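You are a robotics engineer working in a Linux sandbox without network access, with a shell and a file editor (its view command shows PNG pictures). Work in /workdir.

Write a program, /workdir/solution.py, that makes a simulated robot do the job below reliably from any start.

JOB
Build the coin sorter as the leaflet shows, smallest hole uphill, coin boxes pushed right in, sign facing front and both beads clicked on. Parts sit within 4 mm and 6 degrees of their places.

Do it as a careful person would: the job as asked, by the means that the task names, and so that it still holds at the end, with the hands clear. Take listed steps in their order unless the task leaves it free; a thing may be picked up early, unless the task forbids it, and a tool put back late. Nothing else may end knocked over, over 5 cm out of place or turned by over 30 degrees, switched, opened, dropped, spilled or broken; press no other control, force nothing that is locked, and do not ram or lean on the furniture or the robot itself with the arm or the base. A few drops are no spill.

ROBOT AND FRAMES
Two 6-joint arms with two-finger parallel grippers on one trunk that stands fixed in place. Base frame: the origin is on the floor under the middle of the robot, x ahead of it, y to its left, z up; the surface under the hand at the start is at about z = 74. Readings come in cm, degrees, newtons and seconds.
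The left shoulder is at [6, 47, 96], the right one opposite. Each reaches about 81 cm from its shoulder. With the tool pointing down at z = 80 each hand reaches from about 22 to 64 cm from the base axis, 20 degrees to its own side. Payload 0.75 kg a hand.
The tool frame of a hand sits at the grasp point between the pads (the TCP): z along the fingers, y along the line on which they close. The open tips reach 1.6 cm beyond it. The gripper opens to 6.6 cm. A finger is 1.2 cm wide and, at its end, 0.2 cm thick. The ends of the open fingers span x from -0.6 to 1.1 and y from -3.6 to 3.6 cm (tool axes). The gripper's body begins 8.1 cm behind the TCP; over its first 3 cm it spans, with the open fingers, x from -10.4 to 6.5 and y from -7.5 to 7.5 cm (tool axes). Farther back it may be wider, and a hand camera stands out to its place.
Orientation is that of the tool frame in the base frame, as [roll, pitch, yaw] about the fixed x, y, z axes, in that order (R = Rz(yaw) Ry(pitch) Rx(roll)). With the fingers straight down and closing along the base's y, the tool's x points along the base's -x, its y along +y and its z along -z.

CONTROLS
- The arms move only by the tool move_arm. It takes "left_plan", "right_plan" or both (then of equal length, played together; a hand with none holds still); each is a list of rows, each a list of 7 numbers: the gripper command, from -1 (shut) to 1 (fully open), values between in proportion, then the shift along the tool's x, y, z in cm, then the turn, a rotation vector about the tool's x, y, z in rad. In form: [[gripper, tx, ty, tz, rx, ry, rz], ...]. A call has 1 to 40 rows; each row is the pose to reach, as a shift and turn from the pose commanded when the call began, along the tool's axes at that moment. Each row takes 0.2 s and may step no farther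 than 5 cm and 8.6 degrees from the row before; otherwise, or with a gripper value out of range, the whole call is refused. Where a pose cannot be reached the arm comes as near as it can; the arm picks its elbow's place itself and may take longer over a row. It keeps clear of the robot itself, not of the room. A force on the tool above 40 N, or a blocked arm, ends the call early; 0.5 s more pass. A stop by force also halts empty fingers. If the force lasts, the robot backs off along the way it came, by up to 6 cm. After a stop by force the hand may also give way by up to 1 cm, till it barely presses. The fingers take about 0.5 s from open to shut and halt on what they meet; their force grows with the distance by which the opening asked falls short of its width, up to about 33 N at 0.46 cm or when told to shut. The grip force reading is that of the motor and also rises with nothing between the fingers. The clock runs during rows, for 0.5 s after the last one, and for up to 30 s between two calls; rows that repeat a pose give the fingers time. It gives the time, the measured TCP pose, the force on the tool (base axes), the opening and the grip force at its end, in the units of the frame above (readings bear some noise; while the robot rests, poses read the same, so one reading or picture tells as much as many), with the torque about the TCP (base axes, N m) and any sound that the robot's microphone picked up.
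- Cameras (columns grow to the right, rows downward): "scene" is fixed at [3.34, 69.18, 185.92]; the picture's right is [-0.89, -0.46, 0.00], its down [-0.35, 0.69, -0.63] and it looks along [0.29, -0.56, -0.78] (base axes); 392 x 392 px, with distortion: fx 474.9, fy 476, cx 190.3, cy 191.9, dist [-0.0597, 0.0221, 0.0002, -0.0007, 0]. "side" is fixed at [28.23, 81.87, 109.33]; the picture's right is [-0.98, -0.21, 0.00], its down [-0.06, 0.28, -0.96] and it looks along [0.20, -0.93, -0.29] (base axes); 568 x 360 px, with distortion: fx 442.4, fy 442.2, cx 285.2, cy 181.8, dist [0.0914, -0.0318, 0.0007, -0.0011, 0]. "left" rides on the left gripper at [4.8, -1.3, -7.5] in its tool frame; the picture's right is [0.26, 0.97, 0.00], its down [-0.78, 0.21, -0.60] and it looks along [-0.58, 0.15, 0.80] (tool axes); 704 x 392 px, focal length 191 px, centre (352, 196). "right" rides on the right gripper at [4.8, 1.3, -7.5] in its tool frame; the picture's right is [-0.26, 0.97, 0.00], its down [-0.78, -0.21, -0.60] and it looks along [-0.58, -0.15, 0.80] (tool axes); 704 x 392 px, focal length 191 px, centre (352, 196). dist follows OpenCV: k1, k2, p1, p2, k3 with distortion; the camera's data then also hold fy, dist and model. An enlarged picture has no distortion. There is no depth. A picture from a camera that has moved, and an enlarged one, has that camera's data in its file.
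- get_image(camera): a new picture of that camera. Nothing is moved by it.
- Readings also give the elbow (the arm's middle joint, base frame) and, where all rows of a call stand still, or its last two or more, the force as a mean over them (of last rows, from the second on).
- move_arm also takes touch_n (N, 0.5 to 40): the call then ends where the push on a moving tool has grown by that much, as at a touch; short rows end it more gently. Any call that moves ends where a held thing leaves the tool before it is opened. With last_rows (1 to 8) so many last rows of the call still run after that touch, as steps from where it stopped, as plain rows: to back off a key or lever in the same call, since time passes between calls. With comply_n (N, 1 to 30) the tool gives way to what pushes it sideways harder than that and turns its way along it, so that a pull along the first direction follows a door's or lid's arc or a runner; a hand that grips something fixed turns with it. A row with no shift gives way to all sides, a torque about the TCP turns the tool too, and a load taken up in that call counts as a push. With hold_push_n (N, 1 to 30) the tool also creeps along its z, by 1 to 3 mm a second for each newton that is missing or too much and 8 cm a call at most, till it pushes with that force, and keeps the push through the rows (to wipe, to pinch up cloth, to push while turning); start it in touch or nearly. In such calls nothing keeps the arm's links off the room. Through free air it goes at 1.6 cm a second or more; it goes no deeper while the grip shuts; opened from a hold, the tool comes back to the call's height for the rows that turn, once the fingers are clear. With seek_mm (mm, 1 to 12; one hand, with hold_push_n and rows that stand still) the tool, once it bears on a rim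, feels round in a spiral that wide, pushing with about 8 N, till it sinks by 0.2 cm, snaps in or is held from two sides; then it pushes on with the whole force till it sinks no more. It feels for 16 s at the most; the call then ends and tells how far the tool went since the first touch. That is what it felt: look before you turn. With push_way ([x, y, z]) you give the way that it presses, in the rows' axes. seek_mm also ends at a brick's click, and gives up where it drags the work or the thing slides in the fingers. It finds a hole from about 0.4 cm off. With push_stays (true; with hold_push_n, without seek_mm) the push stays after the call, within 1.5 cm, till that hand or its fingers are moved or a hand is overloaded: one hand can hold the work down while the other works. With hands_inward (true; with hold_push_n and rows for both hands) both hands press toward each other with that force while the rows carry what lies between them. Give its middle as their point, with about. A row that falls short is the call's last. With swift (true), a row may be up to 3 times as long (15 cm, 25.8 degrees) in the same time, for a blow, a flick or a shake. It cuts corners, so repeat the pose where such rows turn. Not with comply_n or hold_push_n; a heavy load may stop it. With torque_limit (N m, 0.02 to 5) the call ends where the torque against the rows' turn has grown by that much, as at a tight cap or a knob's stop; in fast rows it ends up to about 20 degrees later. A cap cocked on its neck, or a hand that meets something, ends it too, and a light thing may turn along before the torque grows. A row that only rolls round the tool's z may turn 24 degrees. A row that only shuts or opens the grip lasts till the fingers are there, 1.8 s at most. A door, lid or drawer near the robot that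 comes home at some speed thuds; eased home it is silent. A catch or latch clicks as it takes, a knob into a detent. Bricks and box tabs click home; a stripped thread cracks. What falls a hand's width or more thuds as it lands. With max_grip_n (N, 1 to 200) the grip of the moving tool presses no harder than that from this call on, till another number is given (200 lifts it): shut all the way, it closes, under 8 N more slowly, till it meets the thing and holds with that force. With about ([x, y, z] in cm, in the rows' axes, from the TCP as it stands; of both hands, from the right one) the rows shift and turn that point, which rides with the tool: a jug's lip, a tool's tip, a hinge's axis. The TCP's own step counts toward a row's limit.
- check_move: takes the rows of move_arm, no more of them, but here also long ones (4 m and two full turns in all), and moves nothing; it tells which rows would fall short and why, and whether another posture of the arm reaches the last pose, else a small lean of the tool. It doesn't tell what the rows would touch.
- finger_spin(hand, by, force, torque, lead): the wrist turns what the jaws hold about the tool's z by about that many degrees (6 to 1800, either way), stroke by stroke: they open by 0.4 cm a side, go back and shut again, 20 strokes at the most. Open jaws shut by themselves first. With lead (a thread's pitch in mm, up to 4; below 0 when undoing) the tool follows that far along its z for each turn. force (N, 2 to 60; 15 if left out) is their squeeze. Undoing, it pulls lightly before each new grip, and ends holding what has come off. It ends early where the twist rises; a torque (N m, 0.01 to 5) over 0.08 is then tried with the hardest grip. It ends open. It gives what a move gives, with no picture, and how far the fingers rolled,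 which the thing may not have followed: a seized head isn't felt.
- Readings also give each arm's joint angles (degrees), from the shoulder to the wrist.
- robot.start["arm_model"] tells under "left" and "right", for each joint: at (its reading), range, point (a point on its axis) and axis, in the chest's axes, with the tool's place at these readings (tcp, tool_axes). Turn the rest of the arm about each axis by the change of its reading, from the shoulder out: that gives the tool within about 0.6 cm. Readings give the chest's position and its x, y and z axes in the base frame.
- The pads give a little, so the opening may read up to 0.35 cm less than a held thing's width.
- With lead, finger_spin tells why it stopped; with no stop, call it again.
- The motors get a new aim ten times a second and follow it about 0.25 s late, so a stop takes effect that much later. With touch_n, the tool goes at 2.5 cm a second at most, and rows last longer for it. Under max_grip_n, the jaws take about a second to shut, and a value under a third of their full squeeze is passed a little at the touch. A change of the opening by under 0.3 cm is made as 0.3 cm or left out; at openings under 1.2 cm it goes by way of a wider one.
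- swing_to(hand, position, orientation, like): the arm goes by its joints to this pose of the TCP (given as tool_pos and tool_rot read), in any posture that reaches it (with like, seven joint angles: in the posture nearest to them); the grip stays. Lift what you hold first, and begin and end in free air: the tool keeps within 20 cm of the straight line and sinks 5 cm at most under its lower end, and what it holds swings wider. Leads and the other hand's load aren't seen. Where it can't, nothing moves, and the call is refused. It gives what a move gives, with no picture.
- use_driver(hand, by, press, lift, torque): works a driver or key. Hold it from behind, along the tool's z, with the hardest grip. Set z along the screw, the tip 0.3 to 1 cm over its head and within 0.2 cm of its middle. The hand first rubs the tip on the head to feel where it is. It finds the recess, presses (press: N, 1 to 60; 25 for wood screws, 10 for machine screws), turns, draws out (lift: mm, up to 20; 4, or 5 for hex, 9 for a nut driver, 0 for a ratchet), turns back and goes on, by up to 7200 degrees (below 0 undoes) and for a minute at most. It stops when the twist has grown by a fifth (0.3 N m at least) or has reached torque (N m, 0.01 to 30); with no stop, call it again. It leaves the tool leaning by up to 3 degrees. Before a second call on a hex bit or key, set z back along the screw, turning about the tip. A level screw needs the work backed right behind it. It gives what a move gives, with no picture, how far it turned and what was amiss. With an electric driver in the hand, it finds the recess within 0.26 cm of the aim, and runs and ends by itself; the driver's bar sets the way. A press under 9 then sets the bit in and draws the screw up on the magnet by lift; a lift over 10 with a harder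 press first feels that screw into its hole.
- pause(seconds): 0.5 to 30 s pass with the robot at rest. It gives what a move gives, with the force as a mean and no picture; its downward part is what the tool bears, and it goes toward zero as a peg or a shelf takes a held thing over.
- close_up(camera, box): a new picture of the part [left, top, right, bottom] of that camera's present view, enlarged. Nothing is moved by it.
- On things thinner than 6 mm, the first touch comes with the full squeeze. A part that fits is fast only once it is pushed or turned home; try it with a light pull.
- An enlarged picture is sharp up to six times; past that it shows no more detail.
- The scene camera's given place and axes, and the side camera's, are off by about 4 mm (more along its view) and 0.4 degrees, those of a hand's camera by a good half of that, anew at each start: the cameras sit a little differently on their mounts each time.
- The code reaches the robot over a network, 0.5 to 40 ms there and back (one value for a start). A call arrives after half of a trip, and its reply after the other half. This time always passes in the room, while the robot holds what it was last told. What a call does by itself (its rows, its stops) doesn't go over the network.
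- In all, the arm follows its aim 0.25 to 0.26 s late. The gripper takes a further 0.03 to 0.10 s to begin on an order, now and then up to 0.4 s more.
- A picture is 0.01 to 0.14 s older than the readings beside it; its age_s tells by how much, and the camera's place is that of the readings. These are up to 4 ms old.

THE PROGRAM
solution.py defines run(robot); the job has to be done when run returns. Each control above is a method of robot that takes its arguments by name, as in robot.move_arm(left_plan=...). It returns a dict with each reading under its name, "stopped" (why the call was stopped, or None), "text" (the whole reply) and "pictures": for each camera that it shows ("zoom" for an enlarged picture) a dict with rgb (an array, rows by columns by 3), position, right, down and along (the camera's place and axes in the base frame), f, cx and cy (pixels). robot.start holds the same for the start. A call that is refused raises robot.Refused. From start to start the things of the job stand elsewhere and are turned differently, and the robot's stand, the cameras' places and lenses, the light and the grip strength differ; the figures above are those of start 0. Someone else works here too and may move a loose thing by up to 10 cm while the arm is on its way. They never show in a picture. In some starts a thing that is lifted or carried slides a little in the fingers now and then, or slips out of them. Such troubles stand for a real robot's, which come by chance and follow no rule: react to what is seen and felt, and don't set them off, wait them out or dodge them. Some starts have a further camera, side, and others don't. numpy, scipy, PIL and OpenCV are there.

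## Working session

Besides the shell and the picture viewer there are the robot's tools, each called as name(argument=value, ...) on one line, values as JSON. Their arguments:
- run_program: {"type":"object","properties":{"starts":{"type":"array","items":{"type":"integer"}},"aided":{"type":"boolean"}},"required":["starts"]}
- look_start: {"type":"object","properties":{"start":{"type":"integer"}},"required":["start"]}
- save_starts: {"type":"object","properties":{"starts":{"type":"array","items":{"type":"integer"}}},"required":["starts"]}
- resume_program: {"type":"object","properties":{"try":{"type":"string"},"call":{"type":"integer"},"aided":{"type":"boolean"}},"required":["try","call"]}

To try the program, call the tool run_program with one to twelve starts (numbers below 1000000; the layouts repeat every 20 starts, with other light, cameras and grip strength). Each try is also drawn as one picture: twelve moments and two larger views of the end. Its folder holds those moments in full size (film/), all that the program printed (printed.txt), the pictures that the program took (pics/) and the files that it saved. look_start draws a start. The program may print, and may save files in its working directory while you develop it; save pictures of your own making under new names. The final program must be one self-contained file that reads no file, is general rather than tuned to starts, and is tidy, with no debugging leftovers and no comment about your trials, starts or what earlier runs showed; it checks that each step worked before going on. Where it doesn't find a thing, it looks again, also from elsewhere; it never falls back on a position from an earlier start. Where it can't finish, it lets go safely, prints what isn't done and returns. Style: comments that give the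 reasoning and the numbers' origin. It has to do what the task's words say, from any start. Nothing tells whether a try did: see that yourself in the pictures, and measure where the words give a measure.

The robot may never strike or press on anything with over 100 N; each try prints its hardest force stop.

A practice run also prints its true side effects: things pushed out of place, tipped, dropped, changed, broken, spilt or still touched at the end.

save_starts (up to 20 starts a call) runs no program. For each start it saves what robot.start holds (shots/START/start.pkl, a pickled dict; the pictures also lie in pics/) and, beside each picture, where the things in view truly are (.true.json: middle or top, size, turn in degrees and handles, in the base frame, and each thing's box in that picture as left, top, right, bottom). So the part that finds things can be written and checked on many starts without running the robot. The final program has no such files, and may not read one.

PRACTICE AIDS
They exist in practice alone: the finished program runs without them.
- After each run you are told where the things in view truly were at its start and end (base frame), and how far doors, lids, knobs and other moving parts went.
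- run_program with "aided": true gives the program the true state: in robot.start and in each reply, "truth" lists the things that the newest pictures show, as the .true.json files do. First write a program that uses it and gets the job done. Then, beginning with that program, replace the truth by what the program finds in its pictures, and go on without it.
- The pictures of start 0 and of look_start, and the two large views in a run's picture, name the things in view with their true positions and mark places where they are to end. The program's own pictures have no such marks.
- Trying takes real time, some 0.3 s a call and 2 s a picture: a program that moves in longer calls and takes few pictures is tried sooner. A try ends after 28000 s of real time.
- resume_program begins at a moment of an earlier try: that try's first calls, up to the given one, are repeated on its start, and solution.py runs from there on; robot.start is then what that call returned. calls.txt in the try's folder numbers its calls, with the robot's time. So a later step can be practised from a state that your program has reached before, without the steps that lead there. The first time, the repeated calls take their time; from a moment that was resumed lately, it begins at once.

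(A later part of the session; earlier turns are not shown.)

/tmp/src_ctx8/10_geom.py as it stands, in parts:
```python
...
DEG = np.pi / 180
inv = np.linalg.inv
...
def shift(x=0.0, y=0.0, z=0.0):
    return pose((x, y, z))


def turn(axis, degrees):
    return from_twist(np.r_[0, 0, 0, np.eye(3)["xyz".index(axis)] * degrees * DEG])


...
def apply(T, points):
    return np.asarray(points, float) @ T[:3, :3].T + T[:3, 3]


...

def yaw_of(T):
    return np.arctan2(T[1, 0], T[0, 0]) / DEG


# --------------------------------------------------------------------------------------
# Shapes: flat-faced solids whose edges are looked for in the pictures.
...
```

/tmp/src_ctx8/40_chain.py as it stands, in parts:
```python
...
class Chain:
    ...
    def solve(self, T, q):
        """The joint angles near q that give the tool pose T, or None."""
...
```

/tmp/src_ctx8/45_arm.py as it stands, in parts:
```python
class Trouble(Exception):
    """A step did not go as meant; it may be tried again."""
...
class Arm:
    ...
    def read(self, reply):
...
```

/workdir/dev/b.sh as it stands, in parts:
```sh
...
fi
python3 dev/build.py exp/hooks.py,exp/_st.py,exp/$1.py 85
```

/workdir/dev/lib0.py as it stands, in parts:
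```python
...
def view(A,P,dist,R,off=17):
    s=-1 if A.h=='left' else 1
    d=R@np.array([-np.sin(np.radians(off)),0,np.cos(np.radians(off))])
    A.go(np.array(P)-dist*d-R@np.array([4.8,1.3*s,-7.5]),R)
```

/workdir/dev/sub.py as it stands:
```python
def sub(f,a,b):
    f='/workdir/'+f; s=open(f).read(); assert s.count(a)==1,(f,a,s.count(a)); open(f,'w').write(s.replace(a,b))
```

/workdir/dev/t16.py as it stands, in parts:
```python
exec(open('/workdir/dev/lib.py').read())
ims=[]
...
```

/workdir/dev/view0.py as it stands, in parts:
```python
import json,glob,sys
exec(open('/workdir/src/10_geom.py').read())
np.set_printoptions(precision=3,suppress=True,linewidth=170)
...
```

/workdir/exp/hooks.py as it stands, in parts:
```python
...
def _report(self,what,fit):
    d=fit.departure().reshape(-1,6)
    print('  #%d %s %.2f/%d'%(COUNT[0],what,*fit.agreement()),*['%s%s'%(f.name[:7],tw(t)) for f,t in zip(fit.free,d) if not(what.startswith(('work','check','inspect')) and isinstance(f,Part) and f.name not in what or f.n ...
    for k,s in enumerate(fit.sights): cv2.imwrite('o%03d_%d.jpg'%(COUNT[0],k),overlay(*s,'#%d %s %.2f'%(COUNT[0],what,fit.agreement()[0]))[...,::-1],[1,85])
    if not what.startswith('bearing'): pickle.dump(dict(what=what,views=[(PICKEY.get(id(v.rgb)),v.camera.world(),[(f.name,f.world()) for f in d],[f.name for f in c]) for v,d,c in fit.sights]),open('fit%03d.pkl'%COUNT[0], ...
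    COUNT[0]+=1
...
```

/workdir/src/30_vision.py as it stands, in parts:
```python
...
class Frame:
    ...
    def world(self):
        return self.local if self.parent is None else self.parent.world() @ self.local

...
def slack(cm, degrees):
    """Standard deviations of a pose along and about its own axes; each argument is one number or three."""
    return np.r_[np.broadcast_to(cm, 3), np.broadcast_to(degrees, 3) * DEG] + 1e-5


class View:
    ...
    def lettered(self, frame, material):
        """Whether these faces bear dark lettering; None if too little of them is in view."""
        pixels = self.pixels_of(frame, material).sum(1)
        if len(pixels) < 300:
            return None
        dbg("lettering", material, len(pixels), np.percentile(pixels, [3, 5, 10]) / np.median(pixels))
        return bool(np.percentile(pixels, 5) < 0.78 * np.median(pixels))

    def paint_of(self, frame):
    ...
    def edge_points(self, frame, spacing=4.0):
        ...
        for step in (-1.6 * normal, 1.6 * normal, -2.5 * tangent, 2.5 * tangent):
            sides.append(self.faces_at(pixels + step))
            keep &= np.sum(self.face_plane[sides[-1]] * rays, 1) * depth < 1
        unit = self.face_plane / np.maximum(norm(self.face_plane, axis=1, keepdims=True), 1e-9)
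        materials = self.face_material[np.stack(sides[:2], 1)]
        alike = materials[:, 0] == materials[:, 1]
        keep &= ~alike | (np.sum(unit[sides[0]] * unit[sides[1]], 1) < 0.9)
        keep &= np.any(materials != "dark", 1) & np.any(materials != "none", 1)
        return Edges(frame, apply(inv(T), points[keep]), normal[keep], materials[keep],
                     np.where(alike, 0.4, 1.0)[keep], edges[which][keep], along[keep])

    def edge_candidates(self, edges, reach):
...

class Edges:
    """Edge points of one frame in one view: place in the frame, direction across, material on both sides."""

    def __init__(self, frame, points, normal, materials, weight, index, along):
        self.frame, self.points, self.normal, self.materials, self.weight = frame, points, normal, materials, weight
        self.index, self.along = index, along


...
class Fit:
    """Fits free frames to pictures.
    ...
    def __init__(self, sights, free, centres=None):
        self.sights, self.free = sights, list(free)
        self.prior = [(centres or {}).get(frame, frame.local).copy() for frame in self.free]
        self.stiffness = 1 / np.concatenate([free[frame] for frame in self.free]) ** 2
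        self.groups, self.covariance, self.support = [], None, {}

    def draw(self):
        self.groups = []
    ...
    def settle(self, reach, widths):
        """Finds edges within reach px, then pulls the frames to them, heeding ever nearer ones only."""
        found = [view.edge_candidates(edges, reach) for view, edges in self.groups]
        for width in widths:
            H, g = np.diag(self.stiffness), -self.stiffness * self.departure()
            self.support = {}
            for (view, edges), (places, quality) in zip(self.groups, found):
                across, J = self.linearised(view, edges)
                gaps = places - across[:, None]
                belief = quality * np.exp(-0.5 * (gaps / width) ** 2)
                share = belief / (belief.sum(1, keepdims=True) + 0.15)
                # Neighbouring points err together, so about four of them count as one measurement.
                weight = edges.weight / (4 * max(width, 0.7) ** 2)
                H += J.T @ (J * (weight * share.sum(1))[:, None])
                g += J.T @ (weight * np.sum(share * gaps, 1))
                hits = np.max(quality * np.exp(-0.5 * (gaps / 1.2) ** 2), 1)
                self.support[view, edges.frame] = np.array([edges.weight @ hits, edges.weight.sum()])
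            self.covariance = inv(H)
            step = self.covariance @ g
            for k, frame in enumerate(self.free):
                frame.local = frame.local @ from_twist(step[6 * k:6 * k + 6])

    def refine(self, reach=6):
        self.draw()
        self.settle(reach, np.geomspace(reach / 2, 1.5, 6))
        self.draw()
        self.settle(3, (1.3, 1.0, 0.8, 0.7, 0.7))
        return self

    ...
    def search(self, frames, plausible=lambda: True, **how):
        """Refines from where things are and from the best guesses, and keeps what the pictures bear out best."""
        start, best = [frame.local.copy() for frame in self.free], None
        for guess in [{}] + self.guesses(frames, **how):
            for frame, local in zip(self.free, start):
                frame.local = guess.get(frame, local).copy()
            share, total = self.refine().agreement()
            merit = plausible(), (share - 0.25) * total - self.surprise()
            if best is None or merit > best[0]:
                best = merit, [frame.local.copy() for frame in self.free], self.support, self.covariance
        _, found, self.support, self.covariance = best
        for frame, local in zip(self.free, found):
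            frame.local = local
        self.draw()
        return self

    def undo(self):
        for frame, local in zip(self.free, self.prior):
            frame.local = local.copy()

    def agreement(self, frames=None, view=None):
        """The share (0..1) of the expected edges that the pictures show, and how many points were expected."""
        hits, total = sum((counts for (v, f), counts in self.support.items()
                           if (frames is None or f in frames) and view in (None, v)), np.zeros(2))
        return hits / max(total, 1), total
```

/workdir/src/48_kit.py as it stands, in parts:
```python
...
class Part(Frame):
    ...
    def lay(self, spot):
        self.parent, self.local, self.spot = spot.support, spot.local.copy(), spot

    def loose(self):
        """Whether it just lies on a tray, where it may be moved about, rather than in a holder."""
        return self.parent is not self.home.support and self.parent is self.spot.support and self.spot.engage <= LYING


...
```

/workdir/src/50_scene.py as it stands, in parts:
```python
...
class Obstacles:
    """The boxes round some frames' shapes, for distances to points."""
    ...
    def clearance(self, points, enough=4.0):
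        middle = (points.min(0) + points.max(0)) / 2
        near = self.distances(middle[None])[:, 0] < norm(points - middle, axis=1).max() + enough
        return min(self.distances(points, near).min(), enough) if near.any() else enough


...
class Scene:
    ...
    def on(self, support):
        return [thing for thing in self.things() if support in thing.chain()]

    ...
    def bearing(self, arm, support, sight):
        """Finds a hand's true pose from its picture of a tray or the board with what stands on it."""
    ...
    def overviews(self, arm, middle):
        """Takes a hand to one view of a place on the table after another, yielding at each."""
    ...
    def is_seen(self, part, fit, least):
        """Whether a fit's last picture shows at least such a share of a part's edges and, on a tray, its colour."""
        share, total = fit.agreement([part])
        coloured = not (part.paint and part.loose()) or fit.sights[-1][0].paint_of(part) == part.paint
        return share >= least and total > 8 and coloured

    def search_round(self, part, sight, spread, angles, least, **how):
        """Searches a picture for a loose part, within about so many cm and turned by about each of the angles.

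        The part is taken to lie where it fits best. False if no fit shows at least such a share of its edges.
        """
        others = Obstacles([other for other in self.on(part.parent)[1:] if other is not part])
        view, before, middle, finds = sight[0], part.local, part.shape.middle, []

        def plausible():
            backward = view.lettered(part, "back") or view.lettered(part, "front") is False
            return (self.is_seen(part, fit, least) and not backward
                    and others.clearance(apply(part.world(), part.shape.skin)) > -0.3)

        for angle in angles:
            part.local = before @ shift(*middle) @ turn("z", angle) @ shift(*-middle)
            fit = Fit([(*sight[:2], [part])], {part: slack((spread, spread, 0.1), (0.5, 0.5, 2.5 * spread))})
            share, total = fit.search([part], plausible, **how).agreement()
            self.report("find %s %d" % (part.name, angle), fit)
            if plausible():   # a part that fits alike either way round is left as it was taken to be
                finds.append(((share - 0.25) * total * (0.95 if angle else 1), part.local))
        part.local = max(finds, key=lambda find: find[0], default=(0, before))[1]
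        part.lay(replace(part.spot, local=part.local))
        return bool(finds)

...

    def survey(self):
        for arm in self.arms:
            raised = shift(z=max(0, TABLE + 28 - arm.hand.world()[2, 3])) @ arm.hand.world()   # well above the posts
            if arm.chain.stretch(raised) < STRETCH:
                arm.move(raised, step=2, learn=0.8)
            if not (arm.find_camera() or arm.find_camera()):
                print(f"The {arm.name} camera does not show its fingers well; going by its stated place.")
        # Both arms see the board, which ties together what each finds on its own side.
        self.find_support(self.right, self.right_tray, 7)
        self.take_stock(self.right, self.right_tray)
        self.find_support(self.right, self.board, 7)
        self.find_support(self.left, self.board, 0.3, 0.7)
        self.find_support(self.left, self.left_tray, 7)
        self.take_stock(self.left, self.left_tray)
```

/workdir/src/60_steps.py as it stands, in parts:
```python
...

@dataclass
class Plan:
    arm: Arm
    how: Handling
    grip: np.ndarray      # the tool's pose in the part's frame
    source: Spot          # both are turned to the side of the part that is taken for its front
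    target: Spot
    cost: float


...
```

run_program(starts=[16,18,19,9,14,5])

```text
start 16: the program ran to its end; ended at 49 s after 34 calls; force stops 0; side effects: none; picture: runs/040_start16/film.png
truly, at the start (base frame, cm): stop wall middle [48.0, -35.7, 77.7], turned -90.0 degrees; upright rib middle [66.0, 18.7, 81.0], turned -90.0 degrees; upright rib middle [66.0, 33.7, 80.5], turned -90.0 degrees; upright rib middle [66.0, 13.7, 80.1], turned -90.0 degrees; upright rib middle [66.0, 23.7, 79.6], turned -90.0 degrees; upright rib middle [66.0, 28.7, 79.6], turned -90.0 degrees; holed ramp middle [42.5, -35.7, 75.6], turned -90.0 degrees; side rail middle [63.4, -35.7, 80.0], turned -90.0 degrees; side rail middle [58.6, -35.7, 80.0], turned -90.0 degrees; coin slot block middle [43.2, 29.7, 75.6], turned 0.0 degrees; coin box middle [53.7, 20.3, 76.1], turned -90.0 degrees; coin box middle [53.7, 33.9, 76.1], turned -90.0 degrees; coin box middle [53.1, 12.6, 76.1], turned 91.0 degrees; coin box middle [53.7, 27.1, 76.1], turned -90.0 degrees; sign post middle [68.5, -30.7, 84.1], turned -90.0 degrees; sign post middle [68.5, -40.7, 84.1], turned -90.0 degrees
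truly, at the end (base frame, cm): stop wall middle [48.0, -35.7, 77.7], turned -90.0 degrees; upright rib middle [66.0, 18.7, 81.0], turned -90.0 degrees; upright rib middle [66.0, 33.7, 80.5], turned -90.0 degrees; upright rib middle [66.0, 13.7, 80.1], turned -90.0 degrees; upright rib middle [66.0, 23.7, 79.6], turned -90.0 degrees; upright rib middle [66.0, 28.7, 79.6], turned -90.0 degrees; holed ramp middle [42.5, -35.7, 75.6], turned -90.0 degrees; side rail middle [63.4, -35.7, 80.0], turned -90.0 degrees; side rail middle [58.6, -35.7, 80.0], turned -90.0 degrees; coin slot block middle [43.2, 29.7, 75.6], turned 0.0 degrees; coin box middle [53.7, 20.3, 76.1], turned -90.0 degrees; coin box middle [53.7, 33.9, 76.1], turned -90.0 degrees; coin box middle [53.1, 12.6, 76.1], turned 91.0 degrees; coin box middle [53.7, 27.1, 76.1], turned -90.0 degrees; sign post middle [68.5, -30.7, 84.1], turned -90.0 degrees; sign post middle [68.5, -40.7, 84.1], turned -90.0 degrees
stock greenb[ -2.51  -0.84  0.12  -1.18  0.41 -179.16] cpu 13

start 18: the program ran to its end; ended at 41 s after 32 calls; force stops 0; side effects: none; picture: runs/040_start18/film.png
truly, at the start (base frame, cm): stop wall middle [37.8, -40.1, 77.7], turned -94.0 degrees; upright rib middle [56.0, 13.7, 81.0], turned -90.0 degrees; upright rib middle [56.0, 28.7, 80.5], turned -90.0 degrees; upright rib middle [56.0, 8.7, 80.1], turned -90.0 degrees; upright rib middle [56.0, 18.7, 79.6], turned -90.0 degrees; upright rib middle [56.0, 23.7, 79.6], turned -90.0 degrees; holed ramp middle [32.3, -39.7, 75.6], turned -94.0 degrees; side rail middle [53.1, -41.2, 80.0], turned -94.0 degrees; side rail middle [48.3, -40.9, 80.0], turned -94.0 degrees; coin slot block middle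 [33.2, 24.7, 75.6], turned 0.0 degrees; coin box middle [43.7, 15.3, 76.1], turned -90.0 degrees; coin box middle [43.7, 28.9, 76.1], turned -90.0 degrees; coin box middle [43.7, 8.5, 76.1], turned -90.0 degrees; coin box middle [43.7, 22.1, 76.1], turned -90.0 degrees; sign post middle [58.6, -36.6, 84.1], turned -94.0 degrees; sign post middle [57.9, -46.6, 84.1], turned -94.0 degrees
truly, at the end (base frame, cm): stop wall middle [37.8, -40.1, 77.7], turned -94.0 degrees; upright rib middle [56.0, 13.7, 81.0], turned -90.0 degrees; upright rib middle [56.0, 28.7, 80.5], turned -90.0 degrees; upright rib middle [56.0, 8.7, 80.1], turned -90.0 degrees; upright rib middle [56.0, 18.7, 79.6], turned -90.0 degrees; upright rib middle [56.0, 23.7, 79.6], turned -90.0 degrees; holed ramp middle [32.3, -39.7, 75.6], turned -94.0 degrees; side rail middle [53.1, -41.2, 80.0], turned -94.0 degrees; side rail middle [48.3, -40.9, 80.0], turned -94.0 degrees; coin slot block middle [33.2, 24.7, 75.6], turned 0.0 degrees; coin box middle [43.7, 15.3, 76.1], turned -90.0 degrees; coin box middle [43.7, 28.9, 76.1], turned -90.0 degrees; coin box middle [43.7, 8.5, 76.1], turned -90.0 degrees; coin box middle [43.7, 22.1, 76.1], turned -90.0 degrees; sign post middle [58.6, -36.6, 84.1], turned -94.0 degrees; sign post middle [57.9, -46.6, 84.1], turned -94.0 degrees
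stock ramp[  0.29  -0.27  0.   0.   -0.02 -179.97] cpu 13

start 19: the program ran to its end; ended at 43 s after 30 calls; force stops 0; side effects: none; picture: runs/040_start19/film.png
truly, at the start (base frame, cm): stop wall middle [48.0, -35.7, 77.7], turned -90.0 degrees; upright rib middle [66.0, 18.7, 81.0], turned -90.0 degrees; upright rib middle [66.0, 33.7, 80.5], turned -90.0 degrees; upright rib middle [66.0, 13.7, 80.1], turned -90.0 degrees; upright rib middle [66.0, 23.7, 79.6], turned -90.0 degrees; upright rib middle [66.0, 28.7, 79.6], turned -90.0 degrees; holed ramp middle [42.5, -35.7, 75.6], turned -90.0 degrees; side rail middle [63.4, -35.7, 80.0], turned -90.0 degrees; side rail middle [58.6, -35.7, 80.0], turned -90.0 degrees; coin slot block middle [43.2, 29.7, 75.6], turned 0.0 degrees; coin box middle [53.7, 20.3, 76.1], turned -90.0 degrees; coin box middle [53.7, 33.9, 76.1], turned -90.0 degrees; coin box middle [53.7, 13.5, 76.1], turned -90.0 degrees; coin box middle [53.7, 27.1, 76.1], turned -90.0 degrees; sign post middle [68.5, -30.7, 84.1], turned -90.0 degrees; sign post middle [68.5, -40.7, 84.1], turned -90.0 degrees
truly, at the end (base frame, cm): stop wall middle [48.0, -35.7, 77.7], turned -90.0 degrees; upright rib middle [66.0, 18.7, 81.0], turned -90.0 degrees; upright rib middle [66.0, 33.7, 80.5], turned -90.0 degrees; upright rib middle [66.0, 13.7, 80.1], turned -90.0 degrees; upright rib middle [66.0, 23.7, 79.6], turned -90.0 degrees; upright rib middle [66.0, 28.7, 79.6], turned -90.0 degrees; holed ramp middle [42.5, -35.7, 75.6], turned -90.0 degrees; side rail middle [63.4, -35.7, 80.0], turned -90.0 degrees; side rail middle [58.6, -35.7, 80.0], turned -90.0 degrees; coin slot block middle [43.2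, 29.7, 75.6], turned 0.0 degrees; coin box middle [53.7, 20.3, 76.1], turned -90.0 degrees; coin box middle [53.7, 33.9, 76.1], turned -90.0 degrees; coin box middle [53.7, 13.5, 76.1], turned -90.0 degrees; coin box middle [53.7, 27.1, 76.1], turned -90.0 degrees; sign post middle [68.5, -30.7, 84.1], turned -90.0 degrees; sign post middle [68.5, -40.7, 84.1], turned -90.0 degrees
TROUBLE crash <run_path>.Trouble: the left tray is not where it was

start 9: the program ran to its end; ended at 60 s after 39 calls; force stops 0; side effects: none; picture: runs/040_start9/film.png
truly, at the start (base frame, cm): stop wall middle [33.0, -45.7, 77.7], turned -90.0 degrees; upright rib middle [50.9, 8.9, 81.0], turned -88.0 degrees; upright rib middle [50.5, 23.9, 80.5], turned -88.0 degrees; upright rib middle [51.1, 3.9, 80.1], turned -88.0 degrees; upright rib middle [50.8, 13.9, 79.6], turned -88.0 degrees; upright rib middle [50.6, 18.9, 79.6], turned -88.0 degrees; holed ramp middle [27.5, -45.7, 75.6], turned -90.0 degrees; side rail middle [48.4, -45.7, 80.0], turned -90.0 degrees; side rail middle [43.6, -45.7, 80.0], turned -90.0 degrees; coin slot block middle [27.8, 19.1, 75.6], turned 2.0 degrees; coin box middle [38.6, 10.1, 76.1], turned -88.0 degrees; coin box middle [38.2, 23.7, 76.1], turned -88.0 degrees; coin box middle [38.8, 3.3, 76.1], turned -88.0 degrees; coin box middle [38.4, 16.9, 76.1], turned -88.0 degrees; sign post middle [53.5, -40.7, 84.1], turned -90.0 degrees; sign post middle [53.5, -50.7, 84.1], turned -90.0 degrees
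truly, at the end (base frame, cm): stop wall middle [33.0, -45.7, 77.7], turned -90.0 degrees; upright rib middle [50.9, 8.9, 81.0], turned -88.0 degrees; upright rib middle [50.5, 23.9, 80.5], turned -88.0 degrees; upright rib middle [51.1, 3.9, 80.1], turned -88.0 degrees; upright rib middle [50.8, 13.9, 79.6], turned -88.0 degrees; upright rib middle [50.6, 18.9, 79.6], turned -88.0 degrees; holed ramp middle [27.5, -45.7, 75.6], turned -90.0 degrees; side rail middle [48.4, -45.7, 80.0], turned -90.0 degrees; side rail middle [43.6, -45.7, 80.0], turned -90.0 degrees; coin slot block middle [27.8, 19.1, 75.6], turned 2.0 degrees; coin box middle [38.6, 10.1, 76.1], turned -88.0 degrees; coin box middle [38.2, 23.7, 76.1], turned -88.0 degrees; coin box middle [38.8, 3.3, 76.1], turned -88.0 degrees; coin box middle [38.4, 16.9, 76.1], turned -88.0 degrees; sign post middle [53.5, -40.7, 84.1], turned -90.0 degrees; sign post middle [53.5, -50.7, 84.1], turned -90.0 degrees
stock ramp[ 0.52 0.02 0.  0.  -0.01 -0.14] leftbe[ 0.08 0.01 -0.02 -0.03 -0.04 5.31] cpu 20

start 14: the program ran to its end; ended at 80 s after 43 calls; force stops 0; side effects: none; picture: runs/040_start14/film.png
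truly, at the start (base frame, cm): stop wall middle [32.5, -37.2, 77.7], turned -91.0 degrees; upright rib middle [51.0, 18.7, 81.0], turned -90.0 degrees; upright rib middle [51.0, 33.7, 80.5], turned -90.0 degrees; upright rib middle [51.0, 13.7, 80.1], turned -90.0 degrees; upright rib middle [51.0, 23.7, 79.6], turned -90.0 degrees; upright rib middle [51.0, 28.7, 79.6], turned -90.0 degrees; holed ramp middle [27.0, -37.1, 75.6], turned -91.0 degrees; side rail middle [47.9, -37.5, 80.0], turned -91.0 degrees; side rail middle [43.1, -37.4, 80.0], turned -91.0 degrees; coin slot block middle [28.2, 29.7, 75.6], turned 0.0 degrees; coin box middle [38.7, 20.3, 76.1], turned -90.0 degrees; coin box middle [38.7, 33.9, 76.1], turned -90.0 degrees; coin box middle [38.7, 13.5, 76.1], turned -90.0 degrees; coin box middle [38.7, 27.1, 76.1], turned -90.0 degrees; sign post middle [53.1, -32.6, 84.1], turned -91.0 degrees; sign post middle [52.9, -42.5, 84.1], turned -91.0 degrees
truly, at the end (base frame, cm): stop wall middle [32.5, -37.2, 77.7], turned -91.0 degrees; upright rib middle [51.0, 18.7, 81.0], turned -90.0 degrees; upright rib middle [51.0, 33.7, 80.5], turned -90.0 degrees; upright rib middle [51.0, 13.7, 80.1], turned -90.0 degrees; upright rib middle [51.0, 23.7, 79.6], turned -90.0 degrees; upright rib middle [51.0, 28.7, 79.6], turned -90.0 degrees; holed ramp middle [27.0, -37.1, 75.6], turned -91.0 degrees; side rail middle [47.9, -37.5, 80.0], turned -91.0 degrees; side rail middle [43.1, -37.4, 80.0], turned -91.0 degrees; coin slot block middle [28.2, 29.7, 75.6], turned 0.0 degrees; coin box middle [38.7, 20.3, 76.1], turned -90.0 degrees; coin box middle [38.7, 33.9, 76.1], turned -90.0 degrees; coin box middle [38.7, 13.5, 76.1], turned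 -90.0 degrees; coin box middle [38.7, 27.1, 76.1], turned -90.0 degrees; sign post middle [53.1, -32.6, 84.1], turned -91.0 degrees; sign post middle [52.9, -42.5, 84.1], turned -91.0 degrees
stock bluebo[  0.2   0.13  -0.03  -0.27  2.8 -179.8 ] rightb[ 0.03 6.  -0.01 0.02 -0.02 -0.72] leftbe[ 0.04 -0.  -0.01 -0.02 0.  4.34] cpu 31

start 5: the program ran to its end; ended at 76 s after 43 calls; force stops 0; side effects: none; picture: runs/040_start5/film.png
truly, at the start (base frame, cm): stop wall middle [33.2, -42.7, 77.7], turned -87.0 degrees; upright rib middle [51.0, 13.7, 81.0], turned -90.0 degrees; upright rib middle [51.0, 28.7, 80.5], turned -90.0 degrees; upright rib middle [51.0, 8.7, 80.1], turned -90.0 degrees; upright rib middle [51.0, 18.7, 79.6], turned -90.0 degrees; upright rib middle [51.0, 23.7, 79.6], turned -90.0 degrees; holed ramp middle [27.7, -43.0, 75.6], turned -87.0 degrees; side rail middle [48.6, -41.9, 80.0], turned -87.0 degrees; side rail middle [43.8, -42.1, 80.0], turned -87.0 degrees; coin slot block middle [28.2, 24.7, 75.6], turned 0.0 degrees; coin box middle [38.7, 15.3, 76.1], turned -90.0 degrees; coin box middle [38.7, 28.9, 76.1], turned -90.0 degrees; coin box middle [38.7, 8.5, 76.1], turned -90.0 degrees; coin box middle [38.7, 22.1, 76.1], turned -90.0 degrees; sign post middle [53.4, -36.6, 84.1], turned -87.0 degrees; sign post middle [53.9, -46.6, 84.1], turned -87.0 degrees
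truly, at the end (base frame, cm): stop wall middle [33.2, -42.7, 77.7], turned -87.0 degrees; upright rib middle [51.0, 13.7, 81.0], turned -90.0 degrees; upright rib middle [51.0, 28.7, 80.5], turned -90.0 degrees; upright rib middle [51.0, 8.7, 80.1], turned -90.0 degrees; upright rib middle [51.0, 18.7, 79.6], turned -90.0 degrees; upright rib middle [51.0, 23.7, 79.6], turned -90.0 degrees; holed ramp middle [27.7, -43.0, 75.6], turned -87.0 degrees; side rail middle [48.6, -41.9, 80.0], turned -87.0 degrees; side rail middle [43.8, -42.1, 80.0], turned -87.0 degrees; coin slot block middle [28.2, 24.7, 75.6], turned 0.0 degrees; coin box middle [38.7, 15.3, 76.1], turned -90.0 degrees; coin box middle [38.7, 28.9, 76.1], turned -90.0 degrees; coin box middle [38.7, 8.5, 76.1], turned -90.0 degrees; coin box middle [38.7, 22.1, 76.1], turned -90.0 degrees; sign post middle [53.4, -36.6, 84.1], turned -87.0 degrees; sign post middle [53.9, -46.6, 84.1], turned -87.0 degrees
stock rightb[ 0.03 0.02 -0.01 -0.  -0.02 -4.74] leftbe[ 0.05 -0.  -0.01 -0.02 -0.01 3.57] cpu 29
```

```bash
cd /workdir; for s in 18 19 14; do echo == $s; cut -c1-170 runs/040_start$s/log.txt | grep -v lettering | head -60; done; grep -h lettering runs/040_*/log.txt | sort | uniq | cut -c1-80 | awk 'NR%4==0'
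```

```text
== 18
camera [-0.23 -0.17 0.28 -0.09 0.02 0.05] (np.float64(0.9496132915672882), np.float64(309.0))
camera [-0.01 0.19 0.36 0.02 0.04 -0.15] (np.float64(0.925425990653787), np.float64(328.0))
  #0 find right tray 0.88/582 right t[-2.16 -0.05 -0.  0.  0.  -5.4 ] right h[-0.18 -0.02 -0.37 0.83 -1.76 -1.58]
  #1 bearing 0.84/1347 right h[ 0.01 -0.  0.03 -0.03 -0.03 0.01] right t[ 0.01 0.01 0.  -0.  0.  -0.04]
  #2 find ramp 0 0.99/61 ramp[ 0.  0.01 0.  -0.02 -0.01 -0. ] ramp 0.99/61
  #3 find ramp 180 0.95/84 ramp[-0.29 0.27 0.  0.01 0.  0.03] ramp 0.95/84
  #4 bearing 0.84/1322 right h[ 0.01 0.01 0.05 0.11 0.06 -0.04] right t[-0.03 -0.03 0.  0.  -0.  -0. ]
  #5 find sign 0 0.99/343 sign[ 0.03 0.01 -0.03 0.18 0.03 0.05] sign 0.99/343
  #6 find sign 180 0.99/342 sign[-0.03 -0.01 -0.03 -0.19 -0.03 0.06] sign 0.99/342
  #7 find board 0.96/230 board[-1.27 -1.55 -0.  0.  0.  -0.94] right h[-0.08 0.01 -0.06 0.45 -0.09 -0.46]
  #8 find board 0.91/197 board[-0.06 0.01 -0.  -0.  -0.  0.39] left ha[-0.55 0.48 -0.01 0.75 1.53 3.68]
  #9 find left tray 0.81/630 left tr[-1.81 -1.34 0.  -0.  -0.  0.19] left ha[-0.  0.04 0.08 -0.29 0.12 0.09]
  #10 bearing 0.69/861 left ha[ 0.02 0.02 0.05 0.21 -0.06 -0.07] left tr[-0.01 -0.1  0.  0.  0.  0.08]
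  #11 find slot block 0 0.88/208 slot bl[-0.01 0.02 0.13 -0.24 0.03 0.01] slot block 0.88/208
  #12 bearing 0.81/1215 left ha[-0.01 0.01 -0.05 0.21 0.06 -0.08] left tr[-0.03 -0.09 -0.  0.  -0.  0.03]
  #13 find green box 0 0.81/304 green b[-0.04 0.06 0.13 0.01 -0.01 0.17] green box 0.81/304
  #14 find green box 180 0.77/243 green b[-1.93 -0.07 0.15 -0.02 -0.33 0.08] green box 0.77/243
  #15 bearing 0.78/1454 left ha[ 0.02 0.01 0.06 0.15 -0.09 -0.05] left tr[-0.  -0.06 0.  0.  0.  0.02]
  #16 find blue box 0 0.86/233 blue bo[-0.06 -0.03 0.07 -0.73 0.14 -0.13] blue box 0.86/233
  #17 find blue box 180 0.77/214 blue bo[-1.92 0.  0.11 0.31 -0.3 -0.01] blue box 0.77/214
  #18 bearing 0.80/1251 left ha[ 0.02 0.  0.03 -0.01 -0.12 0.01] left tr[ 0.04 -0.02 0.  0.  0.  0.01]
  #19 find yellow box 0 0.82/292 yellow [-0.04 -0.02 0.04 -0.29 0.14 0.15] yellow box 0.82/292
  #20 find yellow box 180 0.70/273 yellow [-1.94 0.02 0.08 0.14 -0.22 0.11] yellow box 0.70/273
  #21 bearing 0.81/1405 left ha[-0.01 0.01 -0.02 0.08 0.06 -0.03] left tr[-0.02 -0.03 -0.  0.  -0.  -0.04]
  #22 find red box 0 0.85/298 red box[-0.03 0.02 0.05 -0.09 0.06 0.09] red box 0.85/298
  #23 find red box 180 0.78/277 red box[-1.96 -0.02 0.07 -0.04 -0.21 0.04] red box 0.78/277
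  #24 bearing doubtful 0.56/260 left ha[ 0.02 -0.01 0.1 -0.1  0.1  0.05] left tr[-0.06 0.08 0.  -0.  -0.  0.16]
  #25 bearing 0.57/261 left ha[ 0.03 0.  0.09 -0.11 0.12 0.04] left tr[-0.07 0.11 0.  -0.  -0.  0.17]
  #26 find right bead 0 0.95/78 right b[ 0.01 -0.05 -0.09 -0.31 -0.1  0.01] right bead 0.95/78
  #27 bearing 0.79/319 left ha[-0.01 0.01 0.01 0.07 0.2 -0.04] left tr[-0.06 -0.04 -0.  0.  -0.  -0.11]
  #28 find left bead 0 0.96/69 left be[ 0.  -0.02 -0.06 -0.39 0.03 -0.16] left bead 0.96/69
stock ramp[  0.29  -0.27  0.   0.   -0.02 -179.97] cpu 13
== 19
camera [ 0.05 0.03 0.15 -0.07 -0.03 -0.06] (np.float64(0.8975650438340386), np.float64(329.0))
camera [ 0.01 -0.09 -0.17 0.16 -0.07 0.01] (np.float64(0.9293732506676656), np.float64(308.0))
  #0 find right tray 0.84/582 right t[ 7.88 4.07 -0.  0.  -0.  -2.69] right h[ 0.15 -0.06 -0.09 3.25 2.11 -1.68]
  #1 bearing 0.79/1275 right h[ 0.03 0.01 0.1  0.03 -0.03 -0.02] right t[ 0.  -0.01 0.  -0.  0.  -0.08]
  #2 find ramp 0 0.98/603 ramp[-0.01 0.  0.02 0.14 -0.11 0.06] ramp 0.98/603
  #3 find ramp 180 0.68/610 ramp[ 0.01 -0.  0.02 -0.09 0.13 0.04] ramp 0.68/610
  #4 bearing 0.91/1143 right h[ 0.01 0.  0.03 0.01 -0.07 0. ] right t[ 0.03 0.02 0.  -0.  0.  -0. ]
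  #5 find sign 0 1.00/155 sign[ 0.06 0.02 -0.04 0.06 0.14 -0.04] sign 1.00/155
  #6 find sign 180 1.00/157 sign[-0.06 -0.02 -0.04 -0.06 -0.13 -0.05] sign 1.00/157
  #7 find board 0.98/162 board[ 8.09 3.43 -0.  0.  0.  -2.18] right h[ 0.09 -0.01 -0.29 0.83 0.1 -0.8 ]
  #8 find board 0.84/191 board[-0.03 -0.04 -0.  -0.  -0.  0.14] left ha[-0.04 0.5 -0.25 -0.36 2.83 0.94]
  #9 find left tray 0.77/545 left tr[ 7.04 2.94 -0.  -0.  -0.  -1.71] left ha[-0.01 -0.1 -0.44 -0.01 1.32 -0.3 ]
  #10 bearing 0.60/974 left ha[ 0.  -0.01 -0.03 -0.07 -0.04 0.03] left tr[ 0.06 0.01 -0.  -0.  0.  0.01]
  #11 find slot block 0 0.86/269 slot bl[ 0.05 0.2  0.39 0.54 -1.22 0.52] slot block 0.86/269
  #12 bearing doubtful 0.69/1241 left ha[ 0.09 0.01 0.22 0.09 -0.56 -0.05] left tr[ 0.09 -0.1  0.  0.  0.  -0.03]
  #13 bearing 0.69/1241 left ha[ 0.07 0.  0.22 0.07 -0.55 -0.02] left tr[ 0.11 -0.11 0.  0.  0.  -0.05]
Traceback (most recent call last):
  File "solution.py", line 2238, in run
    S.survey()
    ~~~~~~~~^^
  File "solution.py", line 1507, in survey
    self.take_stock(self.left, self.left_tray)
    ~~~~~~~~~~~~~~~^^^^^^^^^^^^^^^^^^^^^^^^^^^
  File "solution.py", line 1487, in take_stock
    self.bearing(arm, tray, sight)
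    ~~~~~~~~~~~~^^^^^^^^^^^^^^^^^^
  File "solution.py", line 1407, in bearing
    raise Trouble(f"the {support.name} is not where it was")
<run_path>.Trouble: the left tray is not where it was

TROUBLE crash <run_path>.Trouble: the left tray is not where it was
== 14
camera [-0.13 -0.4  0.08 -0.1 -0.02 0.12] (np.float64(0.9487071900324232), np.float64(288.0))
camera [-0.16 -0.05 0.24 0.16 -0.14 -0.16] (np.float64(0.9039813520485404), np.float64(348.0))
  #0 find right tray 0.37/570 right t[-0.85 2.86 -0.  0.  0.  -1.99] right h[-0.42 -0.12 -1.07 2.76 -2.67 -1.35]
  #1 find right tray 0.41/543 right t[-2.69 10.42 -0.  0.  0.  -2.39] right h[-0.04 -0.22 -0.05 2.24 -0.63 -1.23]
  #2 find right tray 0.38/559 right t[-0.72 -4.12 -0.  0.  0.  -1.94] right h[-0.42 0.02 -1.02 3.08 -2.97 -1.52]
  #3 find right tray 0.82/562 right t[-0.49 3.28 0.  0.  0.  -1.9 ] right h[-0.01 -0.07 -0.04 3.03 -0.71 -1.46]
  #4 bearing 0.81/972 right h[ 0.02 0.01 0.04 0.07 -0.04 -0.02] right t[ 0.04 -0.02 0.  0.  0.  -0.02]
  #5 find ramp 0 0.00/0 ramp[0. 0. 0. 0. 0. 0.]
  #6 find ramp 180 0.00/0 ramp[0. 0. 0. 0. 0. 0.]
  #7 bearing 0.82/1361 right h[ 0.01 0.  0.02 0.02 -0.05 -0. ] right t[ 0.01 -0.01 0.  0.  0.  -0.01]
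  #8 find sign 0 0.98/348 sign[-0.01 0.01 0.05 0.06 -0.12 0.01] sign 0.98/348
  #9 find sign 180 0.98/346 sign[ 0.01 -0.01 0.05 -0.08 0.12 0.02] sign 0.98/346
  #10 bearing 0.83/1243 right h[-0.59 0.32 0.25 0.77 -0.98 -0.11] right t[-0.01 -0.01 0.  0.  -0.  0.03]
  #11 find ramp 0 0.94/442 ramp[ 0.  -0.01 0.02 0.38 -0.34 0.19] ramp 0.94/442
  #12 find ramp 30 0.94/442 ramp[ -0.  -0.01  0.02  0.33 -0.41 -29.78] ramp 0.94/442
  #13 find ramp 60 0.45/224 ramp[17.05 0.44 0.03 -0.03 0.34 30.14] ramp 0.45/224
  #14 find ramp 90 0.39/134 ramp[-11.57 -12.56 -0.02  0.2  -0.01  0.09] ramp 0.39/134
  #15 find ramp 120 0.39/291 ramp[-17.5  1.05 -0.02  0.02  0.53 -29.76] ramp 0.39/291
  #16 find ramp 150 0.56/57 ramp[-10.31 -6.79  0.09 -0.09  0.  29.46] ramp 0.56/57
  #17 find ramp 180 0.69/441 ramp[ 0.02 -0.02 0.06 0.  0.58 -0.03] ramp 0.69/441
  #18 find ramp 210 0.47/52 ramp[ -9.79  7.71  0.01 -0.01  0.02 -23.93] ramp 0.47/52
  #19 find ramp 240 0.37/275 ramp[-16.86 -0.75  0.04  0.21 -0.35 30.06] ramp 0.37/275
  #20 find ramp 270 0.40/188 ramp[ 11.28  9.46 -0.06  0.03  0.13 -10.26] ramp 0.40/188
  #21 find ramp 300 0.34/316 ramp[ 17.79 -0.55 -0.02 -0.04 -0.48 -29.78] ramp 0.34/316
  #22 find ramp 330 0.66/41 ramp[10.34 6.95 -0.02 -0.08 -0.  29.94] ramp 0.66/41
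  #23 find board 0.86/249 board[-5.5  3.52 -0.  0.  -0.  -0.4 ] right h[-0.37 -0.15 -0.71 1.86 0.7 -0.73]
  #24 find board 0.98/275 board[-0.1  0.06 -0.  -0.  0.  0.17] left ha[-1.29 -0.03 0.35 -3.69 -2.47 3.26]
  #25 find left tray 0.88/722 left tr[-6.55 3.97 -0.  -0.  -0.  0.41] left ha[-0.2 -0.03 -0.12 -1.38 0.15 0.6 ]
  #26 bearing 0.72/1307 left ha[ 0.03 -0.01 0.12 -0.26 0.  0.08] left tr[ 0.  0.06 0.  -0.  0.  -0.08]
  #27 find slot block 0 0.00/0 slot bl[0. 0. 0. 0. 0. 0.]
  #28 bearing 0.71/1389 left ha[-0.03 0.01 -0.12 0.11 -0.07 -0.03] left tr[ 0.02 -0.04 -0.  0.  -0.  0.07]
  #29 find green box 0 0.83/387 green b[-0.01 0.05 0.04 0.37 0.02 0.09] green box 0.83/387
  #30 find green box 180 0.79/351 green b[-1.96 -0.07 0.08 -0.51 -0.33 0. ] green box 0.79/351
  #31 bearing 0.73/1862 left ha[ 0.01 0.01 0.03 0.06 -0.04 -0.03] left tr[ 0.01 -0.05 0.  0.  0.  -0.02]
  #32 find blue box 0 0.80/292 blue bo[-0.  0.06 -0.02 0.78 0.09 0.34] blue box 0.80/292
  #33 find blue box 180 0.78/331 blue bo[-2.  -0.13 -0.03 -1.78 -0.17 0.17] blue box 0.78/331
  #34 bearing 0.75/1310 left ha[ 0.02 -0.  0.05 -0.11 -0.01 0.03] left tr[ 0.01 0.01 0.  -0.  0.  -0.07]
  #35 find yellow box 0 0.85/428 yellow [-0.03 -0.02 0.06 -0.12 0.18 0.14] yellow box 0.85/428
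  #36 find yellow box 180 0.77/392 yellow [-1.96 0.02 0.07 0.21 -0.26 0.15] yellow box 0.77/392
  #37 bearing 0.78/1782 left ha[-0.01 -0.  -0.05 -0.02 -0.03 0.01] left tr[ 0.04 0.  -0.  -0.  0.  0. ]
  #38 find red box 0 0.85/309 red box[ 0.01 -0.05 -0.01 -0.92 0.01 -0.19] red box 0.85/309
  #39 find red box 180 0.76/343 red box[-2.  0.07 -0.  1.1 -0.12 -0.06] red box 0.76/343
  #40 bearing 0.67/553 left ha[-0.01 -0.  -0.  -0.02 0.19 0.02] left tr[-0.05 0.02 -0.  -0.  -0.  0.04]
  #41 find right bead 0 0.00/0 right b[0. 0. 0. 0. 0. 0.]
  #42 bearing 0.58/920 left ha[ 0.02 0.01 0.06 0.2  0.  -0.06] left tr[-0.04 -0.06 0.  0.  -0.  0.08]
  #43 find left bead 0 0.00/0 left be[0. 0. 0. 0. 0. 0.]
  #44 bearing 0.82/976 left ha[-0.39 0.18 0.17 -0.49 -0.33 0.21] left tr[-0.01 -0.  0.  -0.  -0.  0.02]
  #45 find slot block 0 0.93/145 slot bl[ 0.01 0.  0.05 -0.3  0.43 -0.28] slot block 0.93/145
  #46 find slot block 30 0.94/146 slot bl[ 0.01 -0.   0.06 -0.24  0.45 -30.22] slot block 0.94/146
  #47 find slot block 60 0.18/161 slot bl[-0.1 -0.  0.  -0.04 0.03 -0.9 ] slot block 0.18/161
  #48 find slot block 90 0.36/50 slot bl[-10.08 -3.91  0.02  0.03  0.1  -6.61] slot block 0.36/50
  #49 find slot block 120 0.22/144 slot bl[-0.11 -0.05 0.01 -0.12 -0.08 -2.88] slot block 0.22/144
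  #50 find slot block 150 0.94/141 slot bl[-0.  -0.01 0.06 0.32 -0.39 29.73] slot block 0.94/141
  #51 bearing 0.82/1196 left ha[-0.01 -0.04 0.01 -0.44 -0.08 0.09] left tr[ 0. 0. 0. -0. 0. -0.]
  #52 find right bead 0 0.98/31 right b[ 0.03 6.  -0.01 0.02 -0.02 -0.72] right bead 0.98/31
  #53 bearing 0.80/1174 left ha[ 0.04 0.23 -0.06 0.61 -0.06 -0.1 ] left tr[-0.  -0.02 -0.  0.  -0.  0.06]
  #54 find left bead 0 0.99/28 left be[ 0.04 -0.  -0.01 -0.02 0.  4.34] left bead 0.99/28
stock bluebo[  0.2   0.13  -0.03  -0.27  2.8 -179.8 ] rightb[ 0.03 6.  -0.01 0.02 -0.02 -0.72] leftbe[ 0.04 -0.  -0.01 -0.02 0.  4.34] cpu 31
lettering back 11127 [0.27 0.3  0.35]
lettering back 6415 [0.39 0.42 0.47]
lettering back 6926 [0.47 0.5  0.57]
lettering back 7342 [0.38 0.4  0.46]
lettering back 9556 [0.32 0.35 0.41]
lettering front 11098 [0.27 0.3  0.35]
lettering front 6263 [0.39 0.42 0.47]
lettering front 6928 [0.47 0.5  0.57]
lettering front 7343 [0.38 0.4  0.46]
lettering front 9563 [0.32 0.35 0.41]
```

```bash
cd /workdir; grep -n "agreement(.*view\|\.support\b" src/30_vision.py | head; grep -n "\.index\b\|\.along\b\|covariance" src/* dev/lib.py exp/hooks.py | cut -c1-140; python3 - <<'E'
import sys; sys.path.insert(0,'dev')
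from sub import sub
V='src/30_vision.py'
sub(V,'''        return Edges(frame, apply(inv(T), points[keep]), normal[keep], materials[keep],
                     np.where(alike, 0.4, 1.0)[keep], edges[which][keep], along[keep])
''','''        return Edges(frame, apply(inv(T), points[keep]), normal[keep], materials[keep], np.where(alike, 0.4, 1)[keep])
''')
sub(V,'''class Edges:
    """Edge points of one frame in one view: place in the frame, direction across, material on both sides."""

    def __init__(self, frame, points, normal, materials, weight, index, along):
        self.frame, self.points, self.normal, self.materials, self.weight = frame, points, normal, materials, weight
        self.index, self.along = index, along
''','''@dataclass
class Edges:
    """The edge points of one frame in one view."""
    frame: Frame
    points: np.ndarray      # in the frame
    normal: np.ndarray      # the direction across the edge in the picture
    materials: np.ndarray   # on both sides
    weight: np.ndarray      # less where both sides are of one material, for such an edge is faint
''')
sub(V,'''        self.groups, self.covariance, self.support = [], None, {}
''','''        self.groups, self.support = [], []
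''')
sub(V,'''            self.support = {}
''','''            self.support = []
''')
sub(V,'''                hits = np.max(quality * np.exp(-0.5 * (gaps / 1.2) ** 2), 1)
                self.support[view, edges.frame] = np.array([edges.weight @ hits, edges.weight.sum()])
            self.covariance = inv(H)
            step = self.covariance @ g
''','''                self.support.append((edges, np.max(quality * np.exp(-0.5 * (gaps / 1.2) ** 2), 1)))
            step = np.linalg.solve(H, g)
''')
sub(V,''', self.support, self.covariance
        _, found, self.support, self.covariance = best
''',''', self.support
        _, found, self.support = best
''')
s=open(V).read()
a=s.index('    def agreement(')
s=s[:a]+'''    def agreement(self, frames=None, material=None):
        """The share (0..1) of the expected edges that the pictures show, and how many points were expected.

        It may be confined to some frames, and to the edges along one material.
        """
        found = expected = 0
        for edges, hits in self.support:
            if frames is None or edges.frame in frames:
                weight = edges.weight * (np.any(edges.materials == material, 1) if material else 1)
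                found, expected = found + weight @ hits, expected + weight.sum()
        return found / max(expected, 1), expected
'''
open(V,'w').write(s)
sub('exp/hooks.py','k[1] for k in fit.support','k[0].frame for k in fit.support')
sub(V,'''        dbg("lettering", material, len(pixels), np.percentile(pixels, [3, 5, 10]) / np.median(pixels))
        return bool(np.percentile(pixels, 5) < 0.78 * np.median(pixels))
''','''        return bool(np.percentile(pixels, 5) < 0.75 * np.median(pixels))   # the letters measure 0.3 to 0.5
''')
S='src/50_scene.py'
s=open(S).read()
a=s.index('    def search_round(self'); b=s.index('    def survey(')
s=s[:a]+'''    def way_round(self, part, fit):
        """Whether what tells a part's front from its back is where a fit has it; None if that is not in view."""
        if part.how.kind == "sign":
            front, back = (fit.sights[-1][0].lettered(part, face) for face in ("front", "back"))
            return front if back is None else not back
        share, total = fit.agreement([part], {"box": "wood", "ramp": "dark"}.get(part.how.kind))   # the tab, the holes
        dbg("   mark", part.name, round(share, 2), round(total))
        return bool(share > 0.5) if total > 15 else None

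    def lies_there(self, arm, part):
        """Whether a picture bears out how a loose part is taken to lie; None if it does not show which way round."""
        sight = self.sight(arm, self.on(part.parent), apply(part.world(), part.shape.points), 5)
        fit = Fit([sight], {arm.hand: slack(0.2, 0.4), part: slack((0.2, 0.2, 0.03), (0.5, 0.5, 2))}).refine(8)
        self.report("stock " + part.name, fit)
        verdict = self.is_seen(part, fit, 0.62) and self.way_round(part, fit)
        fit.undo()
        return verdict

    def search_round(self, part, sight):
        """Searches a picture for a loose part, turned in any way and moved by up to the 10 cm that are stated."""
        others = Obstacles([other for other in self.on(part.parent)[1:] if other is not part])
        before, middle, finds = part.local, part.shape.middle, []

        def plausible():
            body = apply(part.world(), np.vstack([part.shape.skin, middle]))
            return (self.is_seen(part, fit, 0.55) and others.clearance(body) > -0.3
                    and self.way_round(part, fit) is not False)

        for angle in range(0, 360 // len(part.how.turns), 30):
            part.local = before @ shift(*middle) @ turn("z", angle) @ shift(*-middle)
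            fit = Fit([sight], {part: slack((5, 5, 0.05), (0.3, 0.3, 12))})
            share, total = fit.search([part], plausible, count=12000, keep=10).agreement()
            self.report("find %s %d" % (part.name, angle), fit)
            if plausible():
                finds.append(((self.way_round(part, fit) is True, (share - 0.25) * total), part.local))
        part.lay(replace(part.spot, local=max(finds, key=lambda find: find[0])[1] if finds else before))
        return bool(finds)

    def find_loose(self, arm, part):
        """Looks for a part that lay on a tray, from one place after another."""
        for _ in self.overviews(arm, apply(part.world(), part.shape.middle)):
            sight = self.sight(arm, [part], apply(part.world(), part.shape.points), 11)
            self.bearing(arm, part.parent, sight)
            if self.lies_there(arm, part) or self.search_round(part, sight):
                return
        raise Trouble(f"the {part.name} was not found")

    def take_stock(self, arm, tray):
        """Sees how each loose part lies on a tray that the hand has just found, and searches for those in doubt."""
        for part in [part for part in self.on(tray)[1:] if part.loose() and not self.lies_there(arm, part)]:
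            with suppress(Trouble):   # it may be hidden by a neighbour, and is looked for again when its turn comes
                self.find_loose(arm, part)

'''+s[b:]
open(S,'w').write(s)
sub(S,'''        return share >= least and total > 8 and coloured''','''        return bool(share >= least and total > 8 and coloured)''')
sub('src/10_geom.py','''def yaw_of(T):
    return np.arctan2(T[1, 0], T[0, 0]) / DEG


''','')
open('dev/lib.py','a').write('''
def yaw_of(T): return np.arctan2(T[1, 0], T[0, 0]) / DEG
def dbg(*a): pass
''')
E
dev/b.sh e9 19
```

```text
243:        self.groups, self.covariance, self.support = [], None, {}
282:            self.support = {}
293:                self.support[view, edges.frame] = np.array([edges.weight @ hits, edges.weight.sum()])
388:                best = merit, [frame.local.copy() for frame in self.free], self.support, self.covariance
389:        _, found, self.support, self.covariance = best
399:    def agreement(self, frames=None, view=None):
401:        hits, total = sum((counts for (v, f), counts in self.support.items()
src/10_geom.py:33:    return from_twist(np.r_[0, 0, 0, np.eye(3)["xyz".index(axis)] * degrees * DEG])
src/10_geom.py:88:        k = "xyz".index(axis)
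src/30_vision.py:218:        self.index, self.along = index, along
src/30_vision.py:243:        self.groups, self.covariance, self.support = [], None, {}
src/30_vision.py:294:            self.covariance = inv(H)
src/30_vision.py:295:            step = self.covariance @ g
src/30_vision.py:309:        columns = np.concatenate([6 * self.free.index(f) + np.arange(6) for f in frames])
src/30_vision.py:388:                best = merit, [frame.local.copy() for frame in self.free], self.support, self.covariance
src/30_vision.py:389:        _, found, self.support, self.covariance = best
dev/lib.py:54:                sh=frs[k].shape; en=sh.points[sh.edge_ends[e.index]]
dev/lib.py:55:                return apply(frs[k].world(),en[:,0]+e.along[:,None]*(en[:,1]-en[:,0]))
exp/hooks.py:39:    return dict(frames=[(fr.index(f.parent) if f.parent else None,f.local.tolist()) for f in fr],
exp/hooks.py:40:      arms=[dict(sightings=[[x.tolist() for x in s] for s in a.sightings],weights=a.weights.tolist(),aim=a.aim.tolist(),aim_
```

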